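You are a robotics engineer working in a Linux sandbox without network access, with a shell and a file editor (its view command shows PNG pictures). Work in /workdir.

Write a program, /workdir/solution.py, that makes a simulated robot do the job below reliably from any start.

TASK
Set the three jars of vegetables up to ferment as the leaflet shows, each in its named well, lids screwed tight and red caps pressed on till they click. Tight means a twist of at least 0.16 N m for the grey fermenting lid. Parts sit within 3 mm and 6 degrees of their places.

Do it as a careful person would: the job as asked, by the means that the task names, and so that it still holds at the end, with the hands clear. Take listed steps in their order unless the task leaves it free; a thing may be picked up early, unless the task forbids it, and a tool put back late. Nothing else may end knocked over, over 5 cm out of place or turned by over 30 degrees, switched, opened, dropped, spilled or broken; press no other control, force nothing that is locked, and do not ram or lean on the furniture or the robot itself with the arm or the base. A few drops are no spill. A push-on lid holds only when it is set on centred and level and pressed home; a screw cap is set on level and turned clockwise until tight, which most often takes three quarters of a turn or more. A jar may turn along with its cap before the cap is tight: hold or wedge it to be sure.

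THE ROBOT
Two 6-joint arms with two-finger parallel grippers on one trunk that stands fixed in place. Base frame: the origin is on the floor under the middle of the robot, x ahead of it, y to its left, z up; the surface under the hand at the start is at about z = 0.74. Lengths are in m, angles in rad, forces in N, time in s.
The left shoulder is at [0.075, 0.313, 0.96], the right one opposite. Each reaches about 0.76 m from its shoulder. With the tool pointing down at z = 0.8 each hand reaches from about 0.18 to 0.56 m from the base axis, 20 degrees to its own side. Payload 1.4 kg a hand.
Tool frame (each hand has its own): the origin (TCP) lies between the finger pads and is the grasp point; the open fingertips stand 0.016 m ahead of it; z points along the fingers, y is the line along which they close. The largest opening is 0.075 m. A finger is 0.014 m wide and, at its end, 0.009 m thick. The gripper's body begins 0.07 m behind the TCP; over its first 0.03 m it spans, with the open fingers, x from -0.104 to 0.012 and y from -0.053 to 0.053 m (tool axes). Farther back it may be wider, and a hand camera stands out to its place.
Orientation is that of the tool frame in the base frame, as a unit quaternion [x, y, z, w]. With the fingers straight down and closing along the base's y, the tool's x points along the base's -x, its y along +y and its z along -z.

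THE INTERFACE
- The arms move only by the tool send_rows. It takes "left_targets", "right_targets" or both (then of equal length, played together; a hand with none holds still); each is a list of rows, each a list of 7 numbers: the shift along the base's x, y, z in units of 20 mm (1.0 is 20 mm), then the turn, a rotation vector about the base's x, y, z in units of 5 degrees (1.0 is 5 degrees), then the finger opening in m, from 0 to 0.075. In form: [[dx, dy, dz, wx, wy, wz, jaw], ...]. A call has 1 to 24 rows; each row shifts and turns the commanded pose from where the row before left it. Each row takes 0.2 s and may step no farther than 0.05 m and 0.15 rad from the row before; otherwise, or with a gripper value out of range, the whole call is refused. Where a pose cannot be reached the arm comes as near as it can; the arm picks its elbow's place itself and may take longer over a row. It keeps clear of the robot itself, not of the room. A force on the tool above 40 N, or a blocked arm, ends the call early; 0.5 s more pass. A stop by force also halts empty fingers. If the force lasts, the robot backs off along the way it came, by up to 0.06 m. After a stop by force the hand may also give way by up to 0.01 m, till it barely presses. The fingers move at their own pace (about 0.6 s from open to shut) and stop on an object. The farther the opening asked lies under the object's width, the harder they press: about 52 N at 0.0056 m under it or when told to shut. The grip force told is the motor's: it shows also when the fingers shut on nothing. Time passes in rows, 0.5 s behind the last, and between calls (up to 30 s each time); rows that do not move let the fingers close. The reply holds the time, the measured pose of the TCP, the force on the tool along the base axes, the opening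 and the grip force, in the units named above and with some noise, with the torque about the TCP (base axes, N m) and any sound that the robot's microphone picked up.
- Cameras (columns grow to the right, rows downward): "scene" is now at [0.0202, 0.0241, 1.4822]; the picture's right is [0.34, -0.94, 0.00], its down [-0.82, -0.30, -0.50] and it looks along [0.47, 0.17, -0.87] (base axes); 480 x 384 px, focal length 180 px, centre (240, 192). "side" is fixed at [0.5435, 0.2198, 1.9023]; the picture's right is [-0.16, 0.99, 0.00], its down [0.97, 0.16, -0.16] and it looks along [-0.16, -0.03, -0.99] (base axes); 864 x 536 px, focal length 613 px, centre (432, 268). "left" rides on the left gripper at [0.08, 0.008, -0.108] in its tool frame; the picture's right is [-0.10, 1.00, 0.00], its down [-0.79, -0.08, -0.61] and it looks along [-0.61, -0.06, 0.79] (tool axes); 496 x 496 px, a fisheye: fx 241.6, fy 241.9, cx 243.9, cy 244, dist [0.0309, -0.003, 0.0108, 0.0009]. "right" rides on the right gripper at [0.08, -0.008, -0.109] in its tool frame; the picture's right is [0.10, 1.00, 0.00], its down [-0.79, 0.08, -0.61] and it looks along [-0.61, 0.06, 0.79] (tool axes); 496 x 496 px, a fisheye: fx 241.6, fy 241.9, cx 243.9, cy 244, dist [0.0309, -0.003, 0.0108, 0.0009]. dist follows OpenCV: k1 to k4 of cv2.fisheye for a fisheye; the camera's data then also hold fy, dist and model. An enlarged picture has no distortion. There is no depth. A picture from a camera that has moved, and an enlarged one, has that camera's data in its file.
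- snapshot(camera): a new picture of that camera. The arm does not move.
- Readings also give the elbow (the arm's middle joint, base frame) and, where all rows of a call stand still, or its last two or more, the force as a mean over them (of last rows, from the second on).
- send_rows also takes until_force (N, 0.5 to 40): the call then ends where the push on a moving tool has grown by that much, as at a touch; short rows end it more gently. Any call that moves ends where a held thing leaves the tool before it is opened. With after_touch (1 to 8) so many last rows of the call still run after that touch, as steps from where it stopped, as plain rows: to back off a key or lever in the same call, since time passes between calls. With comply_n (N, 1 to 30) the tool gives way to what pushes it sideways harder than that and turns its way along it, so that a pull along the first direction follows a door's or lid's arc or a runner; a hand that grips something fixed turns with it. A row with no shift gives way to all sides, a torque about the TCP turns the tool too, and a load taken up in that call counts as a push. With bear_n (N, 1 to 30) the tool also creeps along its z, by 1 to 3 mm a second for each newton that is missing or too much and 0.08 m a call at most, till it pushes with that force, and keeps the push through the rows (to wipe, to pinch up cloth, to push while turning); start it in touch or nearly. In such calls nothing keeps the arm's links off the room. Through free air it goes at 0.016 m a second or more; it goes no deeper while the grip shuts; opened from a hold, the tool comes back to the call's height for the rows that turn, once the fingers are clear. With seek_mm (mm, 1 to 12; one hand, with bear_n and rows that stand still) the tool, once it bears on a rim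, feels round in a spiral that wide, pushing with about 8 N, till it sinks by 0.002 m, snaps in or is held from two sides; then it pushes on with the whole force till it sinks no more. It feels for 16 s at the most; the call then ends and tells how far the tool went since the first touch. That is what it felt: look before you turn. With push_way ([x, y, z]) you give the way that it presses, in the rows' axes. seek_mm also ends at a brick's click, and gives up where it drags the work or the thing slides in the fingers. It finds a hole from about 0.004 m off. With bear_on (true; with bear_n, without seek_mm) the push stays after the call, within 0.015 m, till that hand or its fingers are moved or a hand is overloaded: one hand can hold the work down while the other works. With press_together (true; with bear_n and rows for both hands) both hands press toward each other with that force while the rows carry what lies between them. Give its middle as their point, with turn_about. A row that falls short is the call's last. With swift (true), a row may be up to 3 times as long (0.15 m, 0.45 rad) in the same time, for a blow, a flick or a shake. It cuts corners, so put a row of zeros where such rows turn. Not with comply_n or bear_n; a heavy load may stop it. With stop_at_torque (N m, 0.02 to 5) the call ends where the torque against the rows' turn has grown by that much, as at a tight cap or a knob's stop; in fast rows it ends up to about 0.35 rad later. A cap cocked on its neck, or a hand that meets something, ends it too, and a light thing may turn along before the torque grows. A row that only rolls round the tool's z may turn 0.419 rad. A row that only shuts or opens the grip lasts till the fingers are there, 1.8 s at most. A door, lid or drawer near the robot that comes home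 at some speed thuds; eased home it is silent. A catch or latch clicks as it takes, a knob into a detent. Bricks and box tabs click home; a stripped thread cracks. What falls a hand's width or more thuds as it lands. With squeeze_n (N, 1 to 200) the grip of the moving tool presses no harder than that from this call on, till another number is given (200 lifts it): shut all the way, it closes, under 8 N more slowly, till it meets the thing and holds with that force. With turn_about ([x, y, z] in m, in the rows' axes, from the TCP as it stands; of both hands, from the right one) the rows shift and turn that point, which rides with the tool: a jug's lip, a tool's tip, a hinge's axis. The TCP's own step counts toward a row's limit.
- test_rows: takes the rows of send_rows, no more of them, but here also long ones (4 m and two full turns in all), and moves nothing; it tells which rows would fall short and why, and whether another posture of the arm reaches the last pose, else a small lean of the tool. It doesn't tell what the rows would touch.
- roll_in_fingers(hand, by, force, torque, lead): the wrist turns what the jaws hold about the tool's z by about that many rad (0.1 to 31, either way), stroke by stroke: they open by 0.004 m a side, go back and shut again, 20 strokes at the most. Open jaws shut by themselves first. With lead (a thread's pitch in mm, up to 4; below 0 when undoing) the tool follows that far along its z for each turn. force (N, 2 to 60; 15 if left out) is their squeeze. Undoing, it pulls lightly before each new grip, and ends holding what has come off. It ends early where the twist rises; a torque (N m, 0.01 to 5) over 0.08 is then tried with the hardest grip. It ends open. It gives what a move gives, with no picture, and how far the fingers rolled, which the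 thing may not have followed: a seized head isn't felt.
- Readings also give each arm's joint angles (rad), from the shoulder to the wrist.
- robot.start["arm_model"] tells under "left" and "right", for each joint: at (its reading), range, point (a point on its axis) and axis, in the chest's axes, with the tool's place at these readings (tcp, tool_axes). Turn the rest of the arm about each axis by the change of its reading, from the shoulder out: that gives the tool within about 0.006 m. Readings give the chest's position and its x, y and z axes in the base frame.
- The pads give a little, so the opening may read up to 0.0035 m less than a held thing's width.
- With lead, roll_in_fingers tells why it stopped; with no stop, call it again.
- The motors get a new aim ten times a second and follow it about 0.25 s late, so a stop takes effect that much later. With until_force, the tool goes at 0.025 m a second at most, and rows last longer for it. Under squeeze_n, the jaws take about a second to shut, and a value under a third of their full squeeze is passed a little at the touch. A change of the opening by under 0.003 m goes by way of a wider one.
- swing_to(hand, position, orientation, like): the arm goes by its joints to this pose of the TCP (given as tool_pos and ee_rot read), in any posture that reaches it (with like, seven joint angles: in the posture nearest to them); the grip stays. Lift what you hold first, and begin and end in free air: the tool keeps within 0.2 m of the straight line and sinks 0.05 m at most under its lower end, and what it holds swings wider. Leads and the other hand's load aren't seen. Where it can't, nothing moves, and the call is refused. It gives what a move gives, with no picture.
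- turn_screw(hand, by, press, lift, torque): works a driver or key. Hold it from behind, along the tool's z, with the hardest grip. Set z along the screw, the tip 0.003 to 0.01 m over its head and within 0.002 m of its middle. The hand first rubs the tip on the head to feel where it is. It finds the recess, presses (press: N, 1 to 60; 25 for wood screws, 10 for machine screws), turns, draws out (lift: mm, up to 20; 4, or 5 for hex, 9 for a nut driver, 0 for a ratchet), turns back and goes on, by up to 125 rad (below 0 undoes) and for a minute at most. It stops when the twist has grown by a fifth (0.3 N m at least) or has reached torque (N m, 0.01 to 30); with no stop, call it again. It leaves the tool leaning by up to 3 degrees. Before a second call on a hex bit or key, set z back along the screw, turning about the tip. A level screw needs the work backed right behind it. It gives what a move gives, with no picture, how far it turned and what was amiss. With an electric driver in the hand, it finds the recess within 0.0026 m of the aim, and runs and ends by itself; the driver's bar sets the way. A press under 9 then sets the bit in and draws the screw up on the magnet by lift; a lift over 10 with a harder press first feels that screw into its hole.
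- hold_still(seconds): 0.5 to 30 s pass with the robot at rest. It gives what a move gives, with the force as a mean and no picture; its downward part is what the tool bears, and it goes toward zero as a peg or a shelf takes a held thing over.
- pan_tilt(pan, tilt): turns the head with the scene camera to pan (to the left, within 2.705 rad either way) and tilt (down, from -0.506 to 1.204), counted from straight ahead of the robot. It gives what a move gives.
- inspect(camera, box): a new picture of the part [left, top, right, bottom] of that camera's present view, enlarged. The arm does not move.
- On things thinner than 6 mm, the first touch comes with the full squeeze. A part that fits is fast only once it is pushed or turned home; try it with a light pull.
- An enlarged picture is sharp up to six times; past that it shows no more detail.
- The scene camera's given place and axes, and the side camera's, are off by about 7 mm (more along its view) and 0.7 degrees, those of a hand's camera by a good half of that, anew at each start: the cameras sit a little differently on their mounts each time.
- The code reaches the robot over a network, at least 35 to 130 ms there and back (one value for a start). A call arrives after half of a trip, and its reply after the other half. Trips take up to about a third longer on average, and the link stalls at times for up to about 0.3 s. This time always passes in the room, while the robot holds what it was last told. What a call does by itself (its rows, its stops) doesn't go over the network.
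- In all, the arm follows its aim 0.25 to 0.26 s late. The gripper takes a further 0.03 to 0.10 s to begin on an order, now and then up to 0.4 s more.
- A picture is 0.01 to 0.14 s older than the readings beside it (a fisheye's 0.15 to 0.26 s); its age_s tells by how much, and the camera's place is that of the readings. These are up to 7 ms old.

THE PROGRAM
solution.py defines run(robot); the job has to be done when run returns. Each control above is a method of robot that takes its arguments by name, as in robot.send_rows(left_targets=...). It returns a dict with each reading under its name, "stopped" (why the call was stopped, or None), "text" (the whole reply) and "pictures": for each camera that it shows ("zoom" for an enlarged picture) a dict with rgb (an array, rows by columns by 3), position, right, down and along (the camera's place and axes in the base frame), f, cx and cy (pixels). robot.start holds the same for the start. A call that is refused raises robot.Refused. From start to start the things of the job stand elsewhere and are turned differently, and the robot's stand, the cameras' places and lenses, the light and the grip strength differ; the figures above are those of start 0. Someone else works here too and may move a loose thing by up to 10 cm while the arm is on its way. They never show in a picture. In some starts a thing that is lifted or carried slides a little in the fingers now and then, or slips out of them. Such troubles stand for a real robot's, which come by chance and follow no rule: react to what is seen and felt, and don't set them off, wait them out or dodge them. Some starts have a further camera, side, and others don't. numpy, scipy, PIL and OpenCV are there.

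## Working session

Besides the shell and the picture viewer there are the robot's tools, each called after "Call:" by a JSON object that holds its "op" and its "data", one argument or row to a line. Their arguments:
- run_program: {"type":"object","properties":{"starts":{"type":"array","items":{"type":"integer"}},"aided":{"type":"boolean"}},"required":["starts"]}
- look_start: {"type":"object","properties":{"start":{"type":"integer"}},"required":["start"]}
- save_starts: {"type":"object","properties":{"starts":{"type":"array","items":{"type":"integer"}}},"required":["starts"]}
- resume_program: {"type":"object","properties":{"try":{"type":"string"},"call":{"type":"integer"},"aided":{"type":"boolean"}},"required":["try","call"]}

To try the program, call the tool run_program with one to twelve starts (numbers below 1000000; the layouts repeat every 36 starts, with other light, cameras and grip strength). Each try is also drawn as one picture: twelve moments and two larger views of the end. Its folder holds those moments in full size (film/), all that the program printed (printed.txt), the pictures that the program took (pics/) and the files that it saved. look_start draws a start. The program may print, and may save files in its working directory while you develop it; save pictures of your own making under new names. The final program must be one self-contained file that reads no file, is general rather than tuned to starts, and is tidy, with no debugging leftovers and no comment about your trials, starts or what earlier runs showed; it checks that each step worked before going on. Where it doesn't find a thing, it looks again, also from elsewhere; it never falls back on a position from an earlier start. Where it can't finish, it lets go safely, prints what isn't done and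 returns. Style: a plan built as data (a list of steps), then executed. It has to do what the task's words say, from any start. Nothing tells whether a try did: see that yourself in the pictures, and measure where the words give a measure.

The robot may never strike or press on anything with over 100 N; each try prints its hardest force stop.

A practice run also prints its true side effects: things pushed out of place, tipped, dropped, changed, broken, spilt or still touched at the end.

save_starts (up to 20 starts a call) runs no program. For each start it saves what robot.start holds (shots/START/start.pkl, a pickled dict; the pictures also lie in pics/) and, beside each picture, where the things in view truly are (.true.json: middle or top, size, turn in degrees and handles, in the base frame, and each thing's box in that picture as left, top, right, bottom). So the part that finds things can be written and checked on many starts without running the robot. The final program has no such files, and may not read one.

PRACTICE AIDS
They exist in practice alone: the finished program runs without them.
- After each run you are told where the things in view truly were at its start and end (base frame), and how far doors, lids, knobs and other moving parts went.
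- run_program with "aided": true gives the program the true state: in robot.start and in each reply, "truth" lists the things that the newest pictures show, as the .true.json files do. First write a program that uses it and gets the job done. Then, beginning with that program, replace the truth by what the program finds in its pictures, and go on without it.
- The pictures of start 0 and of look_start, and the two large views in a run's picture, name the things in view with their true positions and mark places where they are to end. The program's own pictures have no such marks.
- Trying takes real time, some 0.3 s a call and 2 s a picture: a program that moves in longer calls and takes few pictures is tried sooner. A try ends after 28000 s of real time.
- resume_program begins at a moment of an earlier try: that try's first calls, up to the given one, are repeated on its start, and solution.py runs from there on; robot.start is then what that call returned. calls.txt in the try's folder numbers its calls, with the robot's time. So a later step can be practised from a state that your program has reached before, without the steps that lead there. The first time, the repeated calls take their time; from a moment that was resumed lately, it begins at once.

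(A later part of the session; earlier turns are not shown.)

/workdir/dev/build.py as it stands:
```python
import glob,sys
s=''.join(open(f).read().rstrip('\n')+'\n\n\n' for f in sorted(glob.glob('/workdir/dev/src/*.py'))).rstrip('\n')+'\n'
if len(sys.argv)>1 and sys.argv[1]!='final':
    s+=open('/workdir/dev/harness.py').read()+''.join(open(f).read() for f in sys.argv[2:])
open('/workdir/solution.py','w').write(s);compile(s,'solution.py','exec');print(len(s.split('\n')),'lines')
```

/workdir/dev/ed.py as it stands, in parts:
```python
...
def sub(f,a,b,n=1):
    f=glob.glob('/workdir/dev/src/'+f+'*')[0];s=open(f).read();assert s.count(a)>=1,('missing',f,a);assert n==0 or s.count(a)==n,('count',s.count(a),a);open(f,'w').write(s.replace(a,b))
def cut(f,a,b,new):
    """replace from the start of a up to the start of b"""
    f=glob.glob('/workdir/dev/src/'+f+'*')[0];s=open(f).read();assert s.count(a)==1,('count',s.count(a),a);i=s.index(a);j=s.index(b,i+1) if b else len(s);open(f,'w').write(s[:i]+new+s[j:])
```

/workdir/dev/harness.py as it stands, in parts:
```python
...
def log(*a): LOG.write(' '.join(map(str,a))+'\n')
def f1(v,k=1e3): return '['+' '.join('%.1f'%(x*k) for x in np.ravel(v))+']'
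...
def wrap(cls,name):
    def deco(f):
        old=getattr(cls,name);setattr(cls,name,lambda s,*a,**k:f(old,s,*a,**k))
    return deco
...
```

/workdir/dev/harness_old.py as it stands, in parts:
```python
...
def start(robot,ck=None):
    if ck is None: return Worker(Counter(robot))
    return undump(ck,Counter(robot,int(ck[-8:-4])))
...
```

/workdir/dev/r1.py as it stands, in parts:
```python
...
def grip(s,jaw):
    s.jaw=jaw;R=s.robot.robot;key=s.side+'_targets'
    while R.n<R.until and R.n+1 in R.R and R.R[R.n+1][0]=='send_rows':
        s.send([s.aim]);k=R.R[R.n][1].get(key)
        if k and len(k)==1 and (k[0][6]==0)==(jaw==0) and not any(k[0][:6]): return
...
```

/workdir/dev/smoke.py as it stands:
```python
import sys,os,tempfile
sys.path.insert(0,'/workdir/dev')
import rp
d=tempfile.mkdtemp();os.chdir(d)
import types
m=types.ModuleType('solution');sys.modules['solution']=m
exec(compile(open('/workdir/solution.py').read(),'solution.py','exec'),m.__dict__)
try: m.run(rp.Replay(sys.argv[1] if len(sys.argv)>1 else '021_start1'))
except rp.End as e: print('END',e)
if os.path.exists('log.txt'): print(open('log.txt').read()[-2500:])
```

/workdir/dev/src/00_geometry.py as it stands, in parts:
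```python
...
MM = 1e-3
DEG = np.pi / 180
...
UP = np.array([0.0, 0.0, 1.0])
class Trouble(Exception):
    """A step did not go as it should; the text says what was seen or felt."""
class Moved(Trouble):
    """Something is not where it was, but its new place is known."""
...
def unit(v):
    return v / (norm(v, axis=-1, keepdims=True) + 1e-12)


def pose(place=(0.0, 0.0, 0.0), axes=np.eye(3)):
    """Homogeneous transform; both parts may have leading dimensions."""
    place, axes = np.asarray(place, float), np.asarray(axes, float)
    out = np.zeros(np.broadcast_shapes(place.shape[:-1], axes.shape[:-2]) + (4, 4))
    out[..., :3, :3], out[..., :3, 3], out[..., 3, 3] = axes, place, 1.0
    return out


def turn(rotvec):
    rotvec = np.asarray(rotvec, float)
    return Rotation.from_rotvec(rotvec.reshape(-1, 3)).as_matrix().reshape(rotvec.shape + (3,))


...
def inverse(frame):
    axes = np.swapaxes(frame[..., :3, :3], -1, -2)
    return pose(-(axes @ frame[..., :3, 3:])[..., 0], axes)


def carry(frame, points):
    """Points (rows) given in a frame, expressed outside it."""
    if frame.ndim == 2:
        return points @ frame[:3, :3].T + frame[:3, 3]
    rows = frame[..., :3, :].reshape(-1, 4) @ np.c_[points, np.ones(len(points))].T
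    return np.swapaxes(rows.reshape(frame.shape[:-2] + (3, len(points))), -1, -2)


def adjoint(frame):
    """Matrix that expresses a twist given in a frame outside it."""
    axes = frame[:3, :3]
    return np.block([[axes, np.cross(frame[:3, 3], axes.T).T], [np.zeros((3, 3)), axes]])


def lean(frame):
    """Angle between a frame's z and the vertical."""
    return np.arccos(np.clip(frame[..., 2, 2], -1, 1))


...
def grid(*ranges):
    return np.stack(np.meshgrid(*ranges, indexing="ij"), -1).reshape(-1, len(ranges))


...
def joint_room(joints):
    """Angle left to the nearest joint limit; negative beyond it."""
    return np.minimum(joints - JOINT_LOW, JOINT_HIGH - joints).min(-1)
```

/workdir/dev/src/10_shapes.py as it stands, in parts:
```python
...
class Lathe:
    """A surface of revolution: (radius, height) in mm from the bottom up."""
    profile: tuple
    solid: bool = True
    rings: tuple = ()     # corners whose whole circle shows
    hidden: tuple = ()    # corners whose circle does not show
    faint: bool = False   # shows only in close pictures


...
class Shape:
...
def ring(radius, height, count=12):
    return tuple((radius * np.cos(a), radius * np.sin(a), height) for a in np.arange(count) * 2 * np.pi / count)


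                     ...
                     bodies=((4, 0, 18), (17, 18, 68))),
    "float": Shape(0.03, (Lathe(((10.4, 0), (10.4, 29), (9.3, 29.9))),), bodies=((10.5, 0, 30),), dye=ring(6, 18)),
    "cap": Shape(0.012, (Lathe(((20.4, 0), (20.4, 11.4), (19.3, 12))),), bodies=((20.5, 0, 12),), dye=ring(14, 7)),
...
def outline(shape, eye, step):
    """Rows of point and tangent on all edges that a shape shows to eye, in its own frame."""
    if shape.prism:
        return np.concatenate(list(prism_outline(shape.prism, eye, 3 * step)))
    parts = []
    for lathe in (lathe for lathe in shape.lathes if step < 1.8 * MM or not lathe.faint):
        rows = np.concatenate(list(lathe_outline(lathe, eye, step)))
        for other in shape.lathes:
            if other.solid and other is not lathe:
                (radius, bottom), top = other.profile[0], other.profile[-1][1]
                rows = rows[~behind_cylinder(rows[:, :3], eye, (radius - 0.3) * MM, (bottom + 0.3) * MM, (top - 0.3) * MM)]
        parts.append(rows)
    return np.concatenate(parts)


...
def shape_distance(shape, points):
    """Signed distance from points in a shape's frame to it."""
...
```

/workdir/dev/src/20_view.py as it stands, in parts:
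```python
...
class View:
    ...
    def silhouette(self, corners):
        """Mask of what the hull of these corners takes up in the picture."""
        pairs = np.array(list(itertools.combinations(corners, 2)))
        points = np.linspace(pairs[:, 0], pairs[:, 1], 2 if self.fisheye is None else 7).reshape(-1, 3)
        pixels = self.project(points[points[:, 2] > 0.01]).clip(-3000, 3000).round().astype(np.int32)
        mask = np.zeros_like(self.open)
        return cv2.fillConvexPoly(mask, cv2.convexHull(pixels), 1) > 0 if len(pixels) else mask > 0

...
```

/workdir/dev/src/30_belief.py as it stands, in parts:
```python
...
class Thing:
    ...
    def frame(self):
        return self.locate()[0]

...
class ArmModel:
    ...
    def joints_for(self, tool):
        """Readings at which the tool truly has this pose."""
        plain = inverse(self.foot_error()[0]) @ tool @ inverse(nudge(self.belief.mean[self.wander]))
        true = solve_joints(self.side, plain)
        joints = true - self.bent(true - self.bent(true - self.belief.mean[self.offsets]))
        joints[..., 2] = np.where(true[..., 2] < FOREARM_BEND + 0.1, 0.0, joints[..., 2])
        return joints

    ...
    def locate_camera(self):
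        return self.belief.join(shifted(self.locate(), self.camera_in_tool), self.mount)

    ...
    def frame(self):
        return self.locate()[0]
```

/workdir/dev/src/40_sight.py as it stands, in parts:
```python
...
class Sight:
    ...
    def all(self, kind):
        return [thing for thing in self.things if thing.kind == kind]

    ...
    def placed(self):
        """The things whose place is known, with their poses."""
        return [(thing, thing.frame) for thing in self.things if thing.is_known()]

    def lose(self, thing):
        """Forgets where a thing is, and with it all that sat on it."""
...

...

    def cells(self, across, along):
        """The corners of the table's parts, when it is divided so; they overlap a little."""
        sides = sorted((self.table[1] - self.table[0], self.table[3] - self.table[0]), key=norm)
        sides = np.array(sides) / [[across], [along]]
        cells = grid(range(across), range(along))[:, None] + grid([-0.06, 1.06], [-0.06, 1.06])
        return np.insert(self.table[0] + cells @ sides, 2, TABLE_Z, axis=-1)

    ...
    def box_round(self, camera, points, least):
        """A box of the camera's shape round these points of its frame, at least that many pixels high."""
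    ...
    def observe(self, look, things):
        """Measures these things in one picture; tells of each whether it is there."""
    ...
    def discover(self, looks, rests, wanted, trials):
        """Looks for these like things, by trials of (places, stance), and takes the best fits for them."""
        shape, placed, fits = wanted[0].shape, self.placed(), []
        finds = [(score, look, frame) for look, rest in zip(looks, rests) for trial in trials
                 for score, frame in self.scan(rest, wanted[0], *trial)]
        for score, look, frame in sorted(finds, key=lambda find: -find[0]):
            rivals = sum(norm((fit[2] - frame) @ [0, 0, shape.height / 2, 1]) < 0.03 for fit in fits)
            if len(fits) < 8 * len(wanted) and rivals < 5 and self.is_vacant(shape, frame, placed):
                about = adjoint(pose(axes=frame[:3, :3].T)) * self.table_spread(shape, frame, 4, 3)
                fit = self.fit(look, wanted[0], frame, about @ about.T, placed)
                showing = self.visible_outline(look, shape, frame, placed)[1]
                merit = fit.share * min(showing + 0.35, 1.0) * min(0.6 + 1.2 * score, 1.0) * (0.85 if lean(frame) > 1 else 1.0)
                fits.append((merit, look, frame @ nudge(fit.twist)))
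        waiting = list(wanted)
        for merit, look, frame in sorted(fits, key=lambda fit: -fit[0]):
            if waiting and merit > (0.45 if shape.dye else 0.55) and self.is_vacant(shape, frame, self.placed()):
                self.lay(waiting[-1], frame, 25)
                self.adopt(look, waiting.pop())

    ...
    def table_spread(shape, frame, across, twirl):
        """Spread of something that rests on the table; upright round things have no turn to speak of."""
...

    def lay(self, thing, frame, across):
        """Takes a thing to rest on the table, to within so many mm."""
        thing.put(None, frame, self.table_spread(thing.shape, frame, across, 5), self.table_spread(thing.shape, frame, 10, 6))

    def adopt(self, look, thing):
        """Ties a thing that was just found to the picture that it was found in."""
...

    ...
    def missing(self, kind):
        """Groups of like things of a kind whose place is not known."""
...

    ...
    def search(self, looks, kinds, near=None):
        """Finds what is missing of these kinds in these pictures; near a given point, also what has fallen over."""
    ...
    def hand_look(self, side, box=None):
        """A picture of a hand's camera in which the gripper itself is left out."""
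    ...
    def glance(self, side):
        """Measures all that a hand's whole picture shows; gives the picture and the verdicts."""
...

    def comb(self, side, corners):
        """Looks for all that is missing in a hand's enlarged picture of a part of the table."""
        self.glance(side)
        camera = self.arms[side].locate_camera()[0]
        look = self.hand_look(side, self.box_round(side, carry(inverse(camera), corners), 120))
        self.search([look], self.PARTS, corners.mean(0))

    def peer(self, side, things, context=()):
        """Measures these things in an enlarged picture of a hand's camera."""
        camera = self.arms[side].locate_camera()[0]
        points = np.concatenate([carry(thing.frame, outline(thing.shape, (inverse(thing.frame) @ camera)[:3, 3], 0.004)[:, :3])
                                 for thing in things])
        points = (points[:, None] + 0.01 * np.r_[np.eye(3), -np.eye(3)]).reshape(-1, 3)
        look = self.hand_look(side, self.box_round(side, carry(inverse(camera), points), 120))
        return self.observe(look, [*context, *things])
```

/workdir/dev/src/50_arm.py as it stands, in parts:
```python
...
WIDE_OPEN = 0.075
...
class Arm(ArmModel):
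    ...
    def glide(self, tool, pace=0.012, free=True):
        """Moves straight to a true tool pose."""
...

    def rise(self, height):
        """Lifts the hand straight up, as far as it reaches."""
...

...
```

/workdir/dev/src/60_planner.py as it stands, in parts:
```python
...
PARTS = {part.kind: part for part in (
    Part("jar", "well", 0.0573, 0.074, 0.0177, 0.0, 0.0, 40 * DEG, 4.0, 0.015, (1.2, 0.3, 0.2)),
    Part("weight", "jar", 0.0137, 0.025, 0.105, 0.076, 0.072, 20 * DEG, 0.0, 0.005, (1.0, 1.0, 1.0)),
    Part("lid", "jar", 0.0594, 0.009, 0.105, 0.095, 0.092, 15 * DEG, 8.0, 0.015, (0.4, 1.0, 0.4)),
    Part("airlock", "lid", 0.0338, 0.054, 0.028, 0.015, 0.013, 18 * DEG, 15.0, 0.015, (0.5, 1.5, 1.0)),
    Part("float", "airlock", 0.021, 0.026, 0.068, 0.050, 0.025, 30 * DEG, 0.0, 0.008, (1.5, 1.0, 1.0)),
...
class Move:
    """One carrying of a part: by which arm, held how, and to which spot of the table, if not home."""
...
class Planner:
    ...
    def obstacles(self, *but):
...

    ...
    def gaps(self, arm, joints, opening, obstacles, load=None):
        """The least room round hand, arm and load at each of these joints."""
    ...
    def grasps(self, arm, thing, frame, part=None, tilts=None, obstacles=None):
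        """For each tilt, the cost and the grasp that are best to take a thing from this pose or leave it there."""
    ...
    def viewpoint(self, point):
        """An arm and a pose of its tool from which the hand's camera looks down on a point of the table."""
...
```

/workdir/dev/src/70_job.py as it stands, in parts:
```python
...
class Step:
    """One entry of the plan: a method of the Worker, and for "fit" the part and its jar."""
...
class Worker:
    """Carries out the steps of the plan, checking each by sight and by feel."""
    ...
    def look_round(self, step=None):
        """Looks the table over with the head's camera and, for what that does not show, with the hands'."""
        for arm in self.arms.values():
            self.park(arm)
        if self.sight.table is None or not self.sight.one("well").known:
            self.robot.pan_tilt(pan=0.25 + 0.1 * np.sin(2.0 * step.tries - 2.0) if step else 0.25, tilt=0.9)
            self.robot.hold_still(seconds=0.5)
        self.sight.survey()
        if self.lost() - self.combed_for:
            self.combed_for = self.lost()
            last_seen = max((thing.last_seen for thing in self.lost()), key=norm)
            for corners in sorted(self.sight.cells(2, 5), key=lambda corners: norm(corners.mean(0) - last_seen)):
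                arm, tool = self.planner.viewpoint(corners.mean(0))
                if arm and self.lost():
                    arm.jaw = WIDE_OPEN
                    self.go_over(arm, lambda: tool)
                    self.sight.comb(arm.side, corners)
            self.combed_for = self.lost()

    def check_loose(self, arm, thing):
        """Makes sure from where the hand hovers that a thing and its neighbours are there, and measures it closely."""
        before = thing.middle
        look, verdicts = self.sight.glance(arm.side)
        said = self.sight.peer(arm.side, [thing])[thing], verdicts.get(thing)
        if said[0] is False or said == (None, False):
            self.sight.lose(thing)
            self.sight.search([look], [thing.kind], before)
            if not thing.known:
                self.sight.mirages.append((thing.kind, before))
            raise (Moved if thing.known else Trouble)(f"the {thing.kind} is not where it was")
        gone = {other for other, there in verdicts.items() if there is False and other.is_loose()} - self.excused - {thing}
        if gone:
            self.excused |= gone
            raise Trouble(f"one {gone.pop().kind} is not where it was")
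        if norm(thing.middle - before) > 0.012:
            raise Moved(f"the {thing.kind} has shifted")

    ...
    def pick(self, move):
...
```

View /tmp/m.png

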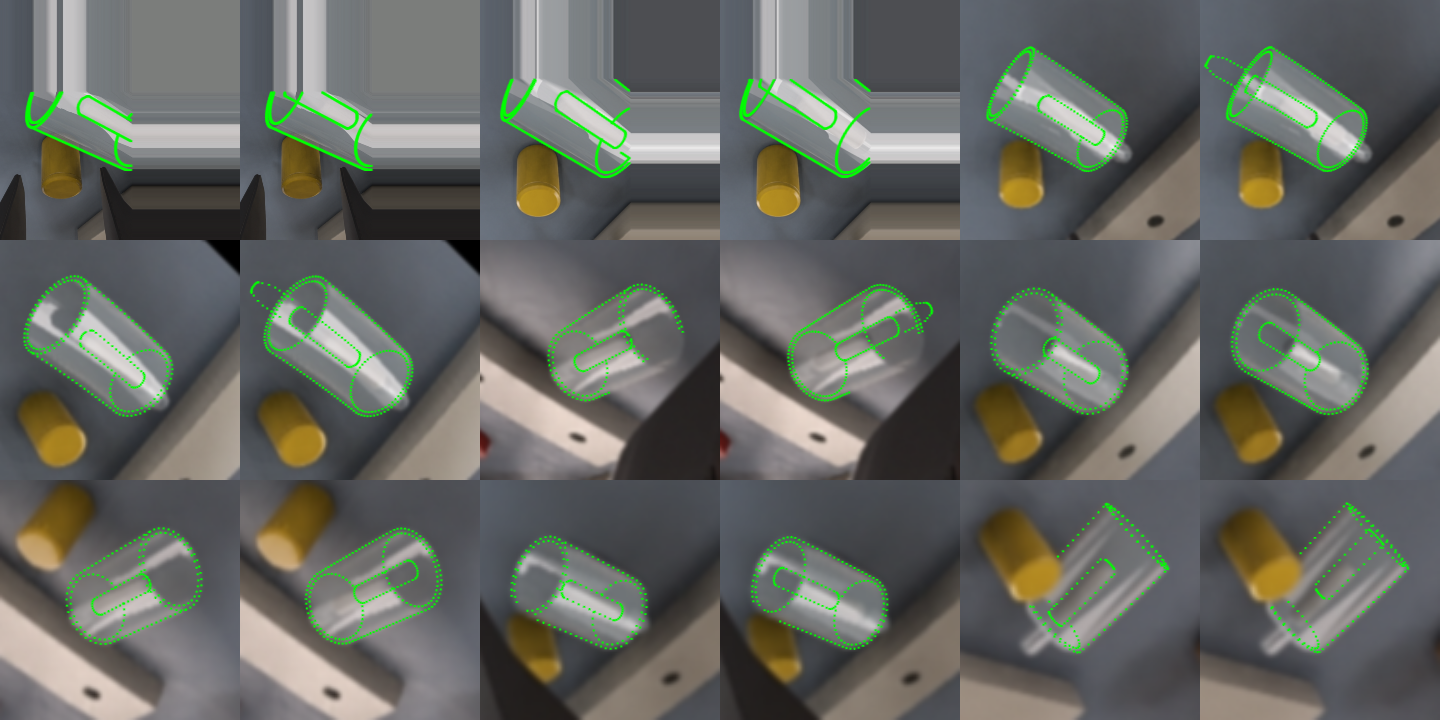

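```bash
cd /workdir/dev; python - <<'E'
from ed import *
sub('10','''    faint: bool = False   # shows only in close pictures''','''    faint: bool = False   # shows only in close pictures or from the side''')
sub('10','''    parts = []
    for lathe in (lathe for lathe in shape.lathes if step < 1.8 * MM or not lathe.faint):
''','''    parts, plain = [], step < 1.8 * MM or eye[2] < 0.5 * norm(eye[:2])
    for lathe in (lathe for lathe in shape.lathes if plain or not lathe.faint):
''')
sub('10','''    "float": Shape(0.03, (Lathe(((10.4, 0), (10.4, 29), (9.3, 29.9))),), bodies=((10.5, 0, 30),), dye=ring(6, 18)),''',
'''    "float": Shape(0.03, (Lathe(((10.4, 0), (10.4, 29), (9.3, 29.9))), Lathe(((8.8, 0),), False, (0,))),
                   bodies=((10.5, 0, 30),), dye=ring(6, 18)),''')
sub('20','''2 if self.fisheye is None else 7)''','''9)''')
sub('40','''    def cells(self, across, along):
        """The corners of the table's parts, when it is divided so; they overlap a little."""
        sides = sorted((self.table[1] - self.table[0], self.table[3] - self.table[0]), key=norm)
        sides = np.array(sides) / [[across], [along]]
        cells = grid(range(across), range(along))[:, None] + grid([-0.06, 1.06], [-0.06, 1.06])
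''','''    def cells(self, across, along, overlap=0.06):
        """The corners of the table's parts, when it is divided so; they overlap by that share."""
        sides = sorted((self.table[1] - self.table[0], self.table[3] - self.table[0]), key=norm)
        sides = np.array(sides) / [[across], [along]]
        cells = grid(range(across), range(along))[:, None] + grid(*[[-overlap, 1 + overlap]] * 2)
''')
cut('40','    def comb(self, side, corners):','    def peer(','''    def comb(self, side, middle):
        """Looks for all that is missing in a hand's enlarged pictures of the table round a point."""
        self.glance(side)
        camera = self.arms[side].locate_camera()[0]
        for corners in sorted(self.cells(4, 10, 0.2), key=lambda corners: norm(corners.mean(0) - middle))[:4]:
            if any(self.missing(kind) for kind in self.PARTS):
                look = self.hand_look(side, self.box_round(side, carry(inverse(camera), corners), 120))
                self.search([look], self.PARTS, corners.mean(0))

    def close_look(self, side, things):
        """An enlarged picture of these things from a hand's camera."""
        camera = self.arms[side].locate_camera()[0]
        points = np.concatenate([carry(thing.frame, outline(thing.shape, (inverse(thing.frame) @ camera)[:3, 3], 0.004)[:, :3])
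                                 for thing in things])
        points = (points[:, None] + 0.01 * np.r_[np.eye(3), -np.eye(3)]).reshape(-1, 3)
        return self.hand_look(side, self.box_round(side, carry(inverse(camera), points), 120))

''')
cut('40','    def peer(',None,'''    def peer(self, side, things, context=()):
        """Measures these things in an enlarged picture of a hand's camera."""
        return self.observe(self.close_look(side, things), [*context, *things])

    def lies_reversed(self, side, thing):
        """Whether a fallen part fits a close picture better end for end; if so, it is taken to lie so."""
        look, others = self.close_look(side, [thing]), [entry for entry in self.placed() if entry[0] is not thing]
        middle = pose(np.mean(thing.shape.bodies[-1][1:]) * MM * UP)
        frames = thing.frame, thing.frame @ middle @ pose(axes=turn(np.pi * thing.frame[2, :3])) @ inverse(middle)
        shares = [self.fit_resting(look, thing, frame, others).share for frame in frames]
        if shares[1] > shares[0]:
            self.lay(thing, frames[1], 5)
            self.adopt(look, thing)
        return shares[1] > shares[0]
''')
sub('40','''                about = adjoint(pose(axes=frame[:3, :3].T)) * self.table_spread(shape, frame, 4, 3)
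                fit = self.fit(look, wanted[0], frame, about @ about.T, placed)
''','''                fit = self.fit_resting(look, wanted[0], frame, placed)
''')
sub('40','''    def lay(self, thing, frame, across):''','''    def fit_resting(self, look, thing, frame, others):
        """Fits a thing's outline, taking it to rest on the table close to this pose."""
        about = adjoint(pose(axes=frame[:3, :3].T)) * self.table_spread(thing.shape, frame, 4, 3)
        return self.fit(look, thing, frame, about @ about.T, others)

    def lay(self, thing, frame, across):''')
sub('70','''            for corners in sorted(self.sight.cells(2, 5), key=lambda corners: norm(corners.mean(0) - last_seen)):
                arm, tool = self.planner.viewpoint(corners.mean(0))
''','''            for middle in sorted(self.sight.cells(2, 5).mean(1), key=lambda middle: norm(middle - last_seen)):
                arm, tool = self.planner.viewpoint(middle)
''')
sub('70','self.sight.comb(arm.side, corners)','self.sight.comb(arm.side, middle)')
sub('70','''        gone = {other for''','''        if lean(thing.frame) > 1 and self.sight.lies_reversed(arm.side, thing):
            raise Moved(f"the {thing.kind} lies the other way round")
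        gone = {other for''')
E
sed -n 55,94p src/30_belief.py; grep -n "def pose" -A12 src/00_geometry.py; cat src/50_arm.py
```

```text
def spreads(across, up, tilt, twirl=0.0):
    """Spread of a pose, from mm and degrees."""
    return np.array([across * MM, across * MM, up * MM, tilt * DEG, tilt * DEG, twirl * DEG])


class Thing:
    """Something on the table, on another thing or in a hand."""

    def __init__(self, belief, kind, colour=None):
        self.belief, self.kind, self.colour, self.shape = belief, kind, colour or kind, SHAPES[kind]
        self.part = belief.add(np.zeros(6))
        self.parent, self.pivot, self.rest = None, np.eye(4), np.eye(4)
        self.known, self.home, self.play, self.last_seen = False, False, np.zeros(6), np.zeros(3)

    def put(self, parent, seat, spread, play, pivot=None):
        """Takes it to be at seat in the parent's frame, to within spread, or play if it is disturbed.

        Both are about pivot, in that frame's axes.
        """
        self.parent, self.known, self.home, self.play = parent, True, False, play
        self.pivot = pose(seat[:3, 3] if pivot is None else pivot)
        self.rest = inverse(self.pivot) @ seat
        self.belief.loosen(self.part, spread, keep=0.0)

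    def locate(self):
        base = self.parent.locate() if self.parent else fixed(np.eye(4))
        return shifted(self.belief.join(shifted(base, self.pivot), self.part), self.rest)

    @property
    def frame(self):
        return self.locate()[0]

    @property
    def middle(self):
        return (self.frame @ [0, 0, self.shape.height / 2, 1])[:3]

    def is_known(self):
        return self.known and (not isinstance(self.parent, Thing) or self.parent.is_known())

    def in_hand(self):
40:def pose(place=(0.0, 0.0, 0.0), axes=np.eye(3)):
41-    """Homogeneous transform; both parts may have leading dimensions."""
42-    place, axes = np.asarray(place, float), np.asarray(axes, float)
43-    out = np.zeros(np.broadcast_shapes(place.shape[:-1], axes.shape[:-2]) + (4, 4))
44-    out[..., :3, :3], out[..., :3, 3], out[..., 3, 3] = axes, place, 1.0
45-    return out
46-
47-
48-def turn(rotvec):
49-    rotvec = np.asarray(rotvec, float)
50-    return Rotation.from_rotvec(rotvec.reshape(-1, 3)).as_matrix().reshape(rotvec.shape + (3,))
51-
52-
# ---------------------------------------------------------------------------- moving

WIDE_OPEN = 0.075
GRASP_POINT = np.array([0.0, 0.0, 0.011])


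class Arm(ArmModel):
    """Drives one arm, leading each joint by as much as friction and weight hold it back."""

    FRICTION = np.array([0.07, 0.25, 0.1, 0.45, 0.45, 0.45]) * DEG
    STIFFNESS = np.array([300.0, 290.0, 290.0, 12.0, 12.0, 8.0])
    SAG_CHANGE = np.r_[np.array([0.08, 0.15, 0.15, 0.3, 0.25, 0.2]) * DEG, [0.7 * MM] * 3]
    JITTER = 0.8 * MM

    def __init__(self, robot, belief, side):
        super().__init__(belief, side, robot.start)
        self.robot, self.reply = robot, robot.start
        self.aim = self.read_tool(robot.start)
        self.sag, self.sag_cov = np.zeros(9), 4 * np.diag(self.SAG_CHANGE ** 2)
        self.jaw, self.held, self.part = WIDE_OPEN, None, None
        self.aim_lost = self.parked = self.clicked = False

    def send(self, aims):
        """Sends the commanded pose through these poses."""
        for first in range(0, len(aims), 24):
            poses = np.concatenate([[self.aim], aims[first:first + 24]])
            turns = rotvec_of(poses[1:, :3, :3] @ np.swapaxes(poses[:-1, :3, :3], 1, 2))
            rows = np.c_[np.diff(poses[:, :3, 3], axis=0) / 0.02, turns / (5 * DEG), np.full(len(turns), self.jaw)]
            self.reply = self.robot.send_rows(**{self.side + "_targets": rows.round(7).tolist()})
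            self.aim, self.opening = poses[-1], self.reply[self.side + "_grip_width"]
            self.follow(self.read_tool(self.reply))
            self.clicked |= any(sound in self.reply["text"].lower() for sound in ("click", "snap"))
            if self.reply["stopped"] or "out of reach" in self.reply["text"]:
                self.aim, self.aim_lost = self.aim_for(self.joints), True
                raise Hindered(f"the {self.side} arm was stopped: {self.reply['stopped'] or 'out of reach'}")

    def aim_for(self, joints):
        """The pose to command for these joints: they sag, and the tool as a whole stays a little off."""
        joints = np.clip(joints + self.sag[:6], JOINT_LOW - JOINT_SPARE, JOINT_HIGH + JOINT_SPARE)
        return pose(self.sag[6:]) @ chain(self.side, joints)[2]

    def grip(self, jaw):
        self.jaw = float(jaw)
        self.send([self.aim])
        self.sag_cov += np.diag(self.SAG_CHANGE ** 2) / 2

    def slopes(self, joints, point):
        """How a point of the tool moves, and the tool turns, with each joint: (..., joint, 6)."""
        points, axes, tool = chain(self.side, joints)
        return np.concatenate([np.cross(axes, (tool @ [*point, 1])[..., None, :3] - points), axes], -1)

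    def straining(self, joints, press):
        """How far the joints must be led for the hand to press straight down with this force."""
        return -np.asarray(press)[..., None] * self.slopes(joints + self.bent(joints), GRASP_POINT)[..., 2] / self.STIFFNESS

    def paced(self, corners, pace):
        """Joints row by row along these corners, starting and ending gently."""
        corners = np.array([self.joints, *corners])
        fine = np.concatenate([np.linspace(a, b, 12, endpoint=False) for a, b in zip(corners, corners[1:])] + [corners[-1:]])
        shifts = norm(np.diff(chain(self.side, fine)[2][:, :3, 3], axis=0), axis=1)
        rows = np.r_[0, np.cumsum(np.maximum(shifts / pace, abs(np.diff(fine, axis=0)).sum(1) / min(5 * pace, 0.13)))]
        count = int(np.ceil(rows[-1] + 1.5))
        weights = np.minimum(np.minimum(0.45 * np.arange(1, count + 1), 0.25 * np.arange(count, 0, -1) ** 1.3), 1.0)
        while weights.sum() < rows[-1]:
            weights = np.insert(weights, len(weights) // 2, 1.0)
        marks = np.cumsum(weights) / weights.sum() * rows[-1]
        return np.stack([np.interp(marks, rows, column) for column in fine.T], 1)

    def drive(self, path, free=True, press=0.0):
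        """Plays joints row by row, pressing straight down with this force (one, or one for each row).

        In free air, what is left over corrects the later commands.
        """
        path = np.clip(path, JOINT_LOW - JOINT_SPARE / 2, JOINT_HIGH + JOINT_SPARE / 2)
        start, resting, sense, commands = self.joints, self.joints, np.zeros(6), []
        for joints in path:
            ahead = joints - resting
            moves = (abs(ahead) > 0.25 * self.FRICTION) | (ahead * sense > 1e-5)
            sense, resting = np.where(moves, np.sign(ahead), sense), np.where(moves, joints, resting)
            commands.append(resting + self.FRICTION * sense)
        commands = np.array(commands) + self.straining(path, press)
        aimed = solve_joints(self.side, pose(-self.sag[6:]) @ self.aim) - self.sag[:6]
        ramp = np.linspace(aimed, commands[0], int(abs(commands[0] - aimed).sum() / 0.14) + 2)[1:]
        self.parked = False
        self.send(self.aim_for(np.r_[ramp, commands[1:], commands[-1:]]))
        if free and norm((chain(self.side, path[-1])[2] - chain(self.side, self.joints)[2])[:3, 3]) > 0.02 + 0.03 * self.aim_lost:
            if norm(self.felt()[0]) < 10:
                self.aim, self.aim_lost = self.aim_for(self.joints), True
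            raise Hindered(f"the {self.side} arm did not get where it should")
        if free and self.aim_lost:
            self.aim, self.aim_lost = self.aim_for(self.joints + self.FRICTION * sense), False
        elif free:
            self.learn_sag(resting - self.joints, sense != 0, norm(resting - start))

    def learn_sag(self, miss, moved, way):
        per_shift = np.linalg.pinv(self.slopes(self.joints, np.zeros(3)).T)[:, :3]
        slopes = np.c_[np.eye(6), per_shift]
        noise = per_shift @ per_shift.T * self.JITTER ** 2 + np.diag((0.4 * self.FRICTION + ~moved) ** 2)
        self.sag_cov += np.diag(self.SAG_CHANGE ** 2) * min(0.03 + way, 1.0)
        gain = self.sag_cov @ slopes.T @ np.linalg.inv(slopes @ self.sag_cov @ slopes.T + noise)
        self.sag += gain @ miss.clip(-0.03, 0.03)
        self.sag_cov -= gain @ slopes @ self.sag_cov

    def travel(self, corners, pace=0.04):
        self.drive(self.paced(corners, pace))

    def line_to(self, tool):
        """Joints along the straight way to a true tool pose."""
        here = self.frame
        shares = np.linspace(0, 1, 5)[1:, None]
        axes = turn(shares * rotvec_of(tool[:3, :3] @ here[:3, :3].T)) @ here[:3, :3]
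        corners = self.joints_for(pose(here[:3, 3] + shares * (tool - here)[:3, 3], axes))
        if joint_room(corners).min() < -0.08:
            raise Hindered(f"the {self.side} arm does not reach")
        return corners

    def glide(self, tool, pace=0.012, free=True):
        """Moves straight to a true tool pose."""
        self.drive(self.paced(self.line_to(tool), pace), free)

    def rise(self, height):
        """Lifts the hand straight up, as far as it reaches."""
        tools = raised(self.frame, np.linspace(height, 0, 8, endpoint=False))
        able = joint_room(self.joints_for(tools)) > -0.03
        if able.any():
            self.glide(tools[able.argmax()])

    def shift(self, way, point, free=True):
        """Shifts a point of the tool a little with the stiff joints alone; the wrist stays put."""
        slopes = self.slopes(self.joints + self.bent(self.joints), point)[:3, :3]
        step = np.linalg.solve(slopes @ slopes.T + 0.015 ** 2 * np.eye(3), slopes @ way)
        shares = np.linspace(0, 1, int(norm(way) / 0.004) + 2)[1:, None]
        self.drive(self.joints + shares * np.r_[step, 0, 0, 0], free)

    def settle(self, tool, point, within):
        """Corrects until a point of the tool is where this pose would have it; gives what is left."""
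        if norm(rotvec_of(tool[:3, :3] @ self.frame[:3, :3].T)) > 1.2 * DEG:
            self.glide(tool)
        for _ in range(3):
            miss = carry(tool - self.frame, point)
            if norm(miss * [1, 1, 0.6]) < within:
                break
            self.shift(miss, point)
        return norm(carry(tool - self.frame, point))

    def bear(self, force, joints):
        """Presses straight down from these joints, at which the hand just touches."""
        self.drive([joints] * 3, False, np.linspace(force / 2, force, 3))

    def rest(self):
        """Takes the strain off a hand whose load touches something."""
        for _ in range(3):
            self.drive([self.joints], False)
            if norm(self.felt()[0]) < 6:
                break

    def felt(self):
        """The force on the tool and the torque about its grasp point."""
        force = np.array(self.reply[self.side + "_wrist_force"])
        return force, self.reply[self.side + "_torque"] - np.cross(self.frame[:3, :3] @ GRASP_POINT, force)

    def doubt(self, joints, thing):
        """How far off the tool may be at these joints, against a thing."""
        return np.sqrt(np.trace(self.belief.spread(relative(self.locate(joints), thing.locate())[1][:3])))
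```

```bash
cd /workdir/dev; cat > topple.py <<'E'
FALLEN=[]
def topple(self,step,kind):
    S=self.sight
    if any(lean(t.frame)>1 or not t.known for t in S.all(kind)):
        FALLEN.extend(t for t in S.all(kind) if lean(t.frame)>1 or not t.known);return
    rng=np.random.default_rng(int(abs(self.robot.start['left_tool_pos'][0])*1e5)+len(FALLEN))
    ms=[]
    for t in S.all(kind):
        for arm in self.arms.values():
            c,g=self.planner.grasps(arm,t,t.frame);room=min(shape_distance(s,carry(inverse(F),t.middle[None]))[0] for s,F in self.planner.obstacles(t))
            ms.append(Move(c.min()-20*min(room,.09),arm,t,PARTS[kind],g[c.argmin()]))
    m=min(ms,key=lambda m:m.cost);self.pick(m);arm,t=m.arm,m.thing;FALLEN.append(t)
    arm.rise(.012);foot=pose(t.frame[:3,3])
    for _ in range(50):
        a=rng.uniform(0,2*np.pi);r=np.array([np.cos(a),np.sin(a),0])*(18 if kind=='airlock' else 48)*DEG
        T=foot@pose(axes=turn(r))@inverse(foot)@arm.frame
        j=arm.joints_for(T)
        if joint_room(j)>.05 and (kind=='airlock' or abs(unit(r)@arm.frame[:3,1])>.8) and self.planner.gaps(arm,j[None],.05,self.planner.obstacles())[0]>.002: break
    arm.glide(T);arm.held=None;arm.grip(WIDE_OPEN);S.lose(t);arm.rise(.06);step.done=True
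    log('TOPPLED',kind,f1(t.last_seen))
    raise Trouble('toppled')
Worker.topple_airlock=lambda s,st:topple(s,st,'airlock')
Worker.topple_float=lambda s,st:topple(s,st,'float')
@wrap(Planner,'best_move')
def _(old,s,things,base):
    if things[0].parent is not base and things[0].kind in('airlock','float'):
        things=[t for t in things if t in FALLEN]
        if not things: raise Trouble('fallen one not seen')
    return old(s,things,base)
def PLAN_FILTER(p):
    f=lambda k:Step('fit',k,'beet')
    return [Step('look_round'),Step('make_room'),f('jar'),f('lid'),Step('topple_airlock'),f('airlock'),Step('topple_float'),f('float')]
Worker.MOST_TRIES=5
E
python build.py dev topple.py; timeout 300 python smoke.py 023_start10 | tail -8 | cut -c1-200
```

```text
2348 lines
                                         ^^^^^^^^^^^^^^^^
rp.End: end

END kraut 
END beet 
END carrot 
UNDONE ['jar for the beet', 'lid for the beet', 'airlock for the beet', 'float for the beet'] calls 6 cpu 6 wall 5
```

Call:
{"op": "run_program", "data": {
  "starts": [5,10,13,16],
  "aided": true
}}

```text
start 5: the program ran to its end; ended at 486 s after 237 calls; force stops 0; side effects: none; picture: runs/024_start5/film.png
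truly, at the start (base frame, m): fermenting jar stand middle [0.359, 0.192, 0.754], turned -89.0 degrees; kraut jar middle [0.3, 0.587, 0.792], turned 154.0 degrees; stoneware weight middle [0.293, 0.463, 0.755], turned 65.0 degrees; clear airlock middle [0.395, -0.081, 0.757], turned -98.0 degrees; yellow airlock float middle [0.388, -0.121, 0.755], turned 95.0 degrees; beet jar middle [0.53, 0.641, 0.792], turned 72.0 degrees; stoneware weight middle [0.371, 0.685, 0.755], turned -158.0 degrees; clear airlock middle [0.407, -0.272, 0.774], turned 39.0 degrees; yellow airlock float middle [0.248, -0.121, 0.755], turned 175.0 degrees; carrot jar middle [0.412, 0.533, 0.792], turned 104.0 degrees; stoneware weight middle [0.292, 0.388, 0.755], turned -153.0 degrees; clear airlock middle [0.311, -0.171, 0.774], turned -158.0 degrees; yellow airlock float middle [0.517, -0.267, 0.755], turned 55.0 degrees; grey fermenting lid middle [0.413, 0.41, 0.754], turned -54.0 degrees; red airlock cap middle [0.262, 0.056, 0.746], turned -11.0 degrees; grey fermenting lid middle [0.479, 0.192, 0.754], turned 34.0 degrees
truly, at the end (base frame, m): fermenting jar stand middle [0.359, 0.192, 0.754], turned -89.0 degrees; kraut jar middle [0.3, 0.587, 0.792], turned 154.0 degrees; stoneware weight middle [0.293, 0.463, 0.755], turned 65.0 degrees; clear airlock middle [0.357, 0.194, 0.889], turned -100.0 degrees; yellow airlock float middle [0.358, 0.195, 0.895], turned 24.0 degrees; beet jar middle [0.357, 0.194, 0.802], turned -36.0 degrees; stoneware weight middle [0.371, 0.685, 0.755], turned -158.0 degrees; clear airlock middle [0.407, -0.272, 0.774], turned 39.0 degrees; yellow airlock float middle [0.248, -0.121, 0.755], turned 175.0 degrees; carrot jar middle [0.412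, 0.533, 0.792], turned 104.0 degrees; stoneware weight middle [0.292, 0.388, 0.755], turned -153.0 degrees; clear airlock middle [0.264, -0.203, 0.757], turned 124.0 degrees; yellow airlock float middle [0.517, -0.267, 0.755], turned 55.0 degrees; grey fermenting lid middle [0.413, 0.41, 0.754], turned -54.0 degrees; red airlock cap middle [0.262, 0.056, 0.746], turned -11.0 degrees; grey fermenting lid middle [0.479, 0.192, 0.754], turned 34.0 degrees
undone 0

start 10: the program ran to its end; ended at 360 s after 191 calls; force stops 0; side effects: none; picture: runs/024_start10/film.png
truly, at the start (base frame, m): fermenting jar stand middle [0.315, 0.06, 0.754], turned -93.0 degrees; kraut jar middle [0.479, 0.512, 0.792], turned -91.0 degrees; stoneware weight middle [0.428, 0.154, 0.755], turned -101.0 degrees; clear airlock middle [0.687, -0.229, 0.774], turned 174.0 degrees; yellow airlock float middle [0.272, -0.236, 0.755], turned 50.0 degrees; beet jar middle [0.352, 0.339, 0.792], turned -38.0 degrees; stoneware weight middle [0.308, 0.258, 0.755], turned 7.0 degrees; clear airlock middle [0.321, -0.297, 0.774], turned 79.0 degrees; yellow airlock float middle [0.463, -0.084, 0.755], turned -90.0 degrees; carrot jar middle [0.516, 0.354, 0.792], turned -90.0 degrees; stoneware weight middle [0.369, 0.466, 0.755], turned -56.0 degrees; clear airlock middle [0.317, -0.415, 0.774], turned -125.0 degrees; yellow airlock float middle [0.474, -0.377, 0.755], turned 82.0 degrees; grey fermenting lid middle [0.484, 0.253, 0.754], turned 165.0 degrees; red airlock cap middle [0.387, -0.301, 0.746], turned 32.0 degrees; grey fermenting lid middle [0.434, -0.002, 0.754], turned -6.0 degrees
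truly, at the end (base frame, m): fermenting jar stand middle [0.315, 0.06, 0.754], turned -93.0 degrees; kraut jar middle [0.479, 0.512, 0.792], turned -91.0 degrees; stoneware weight middle [0.428, 0.154, 0.755], turned -101.0 degrees; clear airlock middle [0.687, -0.229, 0.774], turned 174.0 degrees; yellow airlock float middle [0.272, -0.236, 0.755], turned 50.0 degrees; beet jar middle [0.314, 0.059, 0.802], turned -123.0 degrees; stoneware weight middle [0.308, 0.258, 0.755], turned 7.0 degrees; clear airlock middle [0.321, -0.297, 0.774], turned 79.0 degrees; yellow airlock float middle [0.448, -0.092, 0.751], turned -70.0 degrees; carrot jar middle [0.516, 0.354, 0.792], turned -90.0 degrees; stoneware weight middle [0.369, 0.466, 0.755], turned -56.0 degrees; clear airlock middle [0.289, -0.365, 0.757], turned -166.0 degrees; yellow airlock float middle [0.474, -0.377, 0.755], turned 82.0 degrees; grey fermenting lid middle [0.484, 0.253, 0.754], turned 165.0 degrees; red airlock cap middle [0.387, -0.301, 0.746], turned 32.0 degrees; grey fermenting lid middle [0.314, 0.059, 0.856], turned -15.0 degrees
undone 2

start 13: the program ran to its end; ended at 456 s after 246 calls; force stops 0; side effects: none; picture: runs/024_start13/film.png
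truly, at the start (base frame, m): fermenting jar stand middle [0.416, 0.222, 0.754], turned -90.0 degrees; kraut jar middle [0.509, 0.611, 0.792], turned -106.0 degrees; stoneware weight middle [0.432, 0.528, 0.755], turned -162.0 degrees; clear airlock middle [0.559, 0.079, 0.774], turned 102.0 degrees; yellow airlock float middle [0.493, -0.016, 0.755], turned -70.0 degrees; beet jar middle [0.548, 0.278, 0.792], turned 99.0 degrees; stoneware weight middle [0.325, 0.171, 0.755], turned -169.0 degrees; clear airlock middle [0.52, -0.142, 0.774], turned 53.0 degrees; yellow airlock float middle [0.337, -0.233, 0.755], turned -144.0 degrees; carrot jar middle [0.591, 0.37, 0.792], turned 94.0 degrees; stoneware weight middle [0.421, 0.687, 0.755], turned 41.0 degrees; clear airlock middle [0.513, -0.26, 0.774], turned 66.0 degrees; yellow airlock float middle [0.581, 0.032, 0.755], turned -93.0 degrees; grey fermenting lid middle [0.723, 0.507, 0.754], turned 178.0 degrees; red airlock cap middle [0.418, -0.015, 0.746], turned 176.0 degrees; grey fermenting lid middle [0.536, 0.477, 0.754], turned 29.0 degrees
truly, at the end (base frame, m): fermenting jar stand middle [0.416, 0.223, 0.754], turned -90.0 degrees; kraut jar middle [0.509, 0.611, 0.792], turned -106.0 degrees; stoneware weight middle [0.432, 0.528, 0.755], turned -162.0 degrees; clear airlock middle [0.559, 0.079, 0.774], turned 102.0 degrees; yellow airlock float middle [0.493, -0.016, 0.755], turned -70.0 degrees; beet jar middle [0.417, 0.224, 0.802], turned 64.0 degrees; stoneware weight middle [0.325, 0.171, 0.755], turned -169.0 degrees; clear airlock middle [0.52, -0.142, 0.774], turned 53.0 degrees; yellow airlock float middle [0.353, -0.23, 0.751], turned -68.0 degrees; carrot jar middle [0.591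, 0.37, 0.792], turned 94.0 degrees; stoneware weight middle [0.421, 0.687, 0.755], turned 41.0 degrees; clear airlock middle [0.416, 0.224, 0.889], turned 74.0 degrees; yellow airlock float middle [0.581, 0.032, 0.755], turned -93.0 degrees; grey fermenting lid middle [0.723, 0.507, 0.754], turned 178.0 degrees; red airlock cap middle [0.418, -0.015, 0.746], turned 176.0 degrees; grey fermenting lid middle [0.417, 0.224, 0.856], turned -29.0 degrees
undone 1

start 16: the program ran to its end; ended at 478 s after 255 calls; force stops 0; side effects: none; picture: runs/024_start16/film.png
truly, at the start (base frame, m): fermenting jar stand middle [0.434, 0.221, 0.754], turned -90.0 degrees; kraut jar middle [0.486, 0.688, 0.792], turned -56.0 degrees; stoneware weight middle [0.564, 0.362, 0.755], turned -96.0 degrees; clear airlock middle [0.721, -0.09, 0.774], turned 22.0 degrees; yellow airlock float middle [0.391, -0.012, 0.755], turned -3.0 degrees; beet jar middle [0.428, 0.487, 0.792], turned -107.0 degrees; stoneware weight middle [0.483, 0.595, 0.755], turned -11.0 degrees; clear airlock middle [0.621, -0.03, 0.774], turned 168.0 degrees; yellow airlock float middle [0.445, 0.024, 0.755], turned -129.0 degrees; carrot jar middle [0.62, 0.616, 0.792], turned -93.0 degrees; stoneware weight middle [0.378, 0.61, 0.755], turned 110.0 degrees; clear airlock middle [0.61, -0.215, 0.774], turned 138.0 degrees; yellow airlock float middle [0.384, -0.119, 0.755], turned 85.0 degrees; grey fermenting lid middle [0.572, 0.441, 0.754], turned 61.0 degrees; red airlock cap middle [0.468, -0.206, 0.746], turned -86.0 degrees; grey fermenting lid middle [0.561, 0.185, 0.754], turned -69.0 degrees
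truly, at the end (base frame, m): fermenting jar stand middle [0.434, 0.221, 0.754], turned -90.0 degrees; kraut jar middle [0.486, 0.688, 0.792], turned -56.0 degrees; stoneware weight middle [0.564, 0.362, 0.755], turned -96.0 degrees; clear airlock middle [0.697, -0.04, 0.757], turned 52.0 degrees; yellow airlock float middle [0.391, -0.012, 0.755], turned -3.0 degrees; beet jar middle [0.433, 0.222, 0.802], turned -170.0 degrees; stoneware weight middle [0.483, 0.595, 0.755], turned -11.0 degrees; clear airlock middle [0.628, 0.026, 0.757], turned 177.0 degrees; yellow airlock float middle [0.445, 0.024, 0.755], turned -129.0 degrees; carrot jar middle [0.62, 0.616, 0.792], turned -93.0 degrees; stoneware weight middle [0.378, 0.61, 0.755], turned 110.0 degrees; clear airlock middle [0.61, -0.215, 0.774], turned 138.0 degrees; yellow airlock float middle [0.429, -0.044, 0.751], turned 68.0 degrees; grey fermenting lid middle [0.433, 0.222, 0.856], turned 8.0 degrees; red airlock cap middle [0.468, -0.206, 0.746], turned -86.0 degrees; grey fermenting lid middle [0.561, 0.185, 0.754], turned -69.0 degrees
undone 2
```

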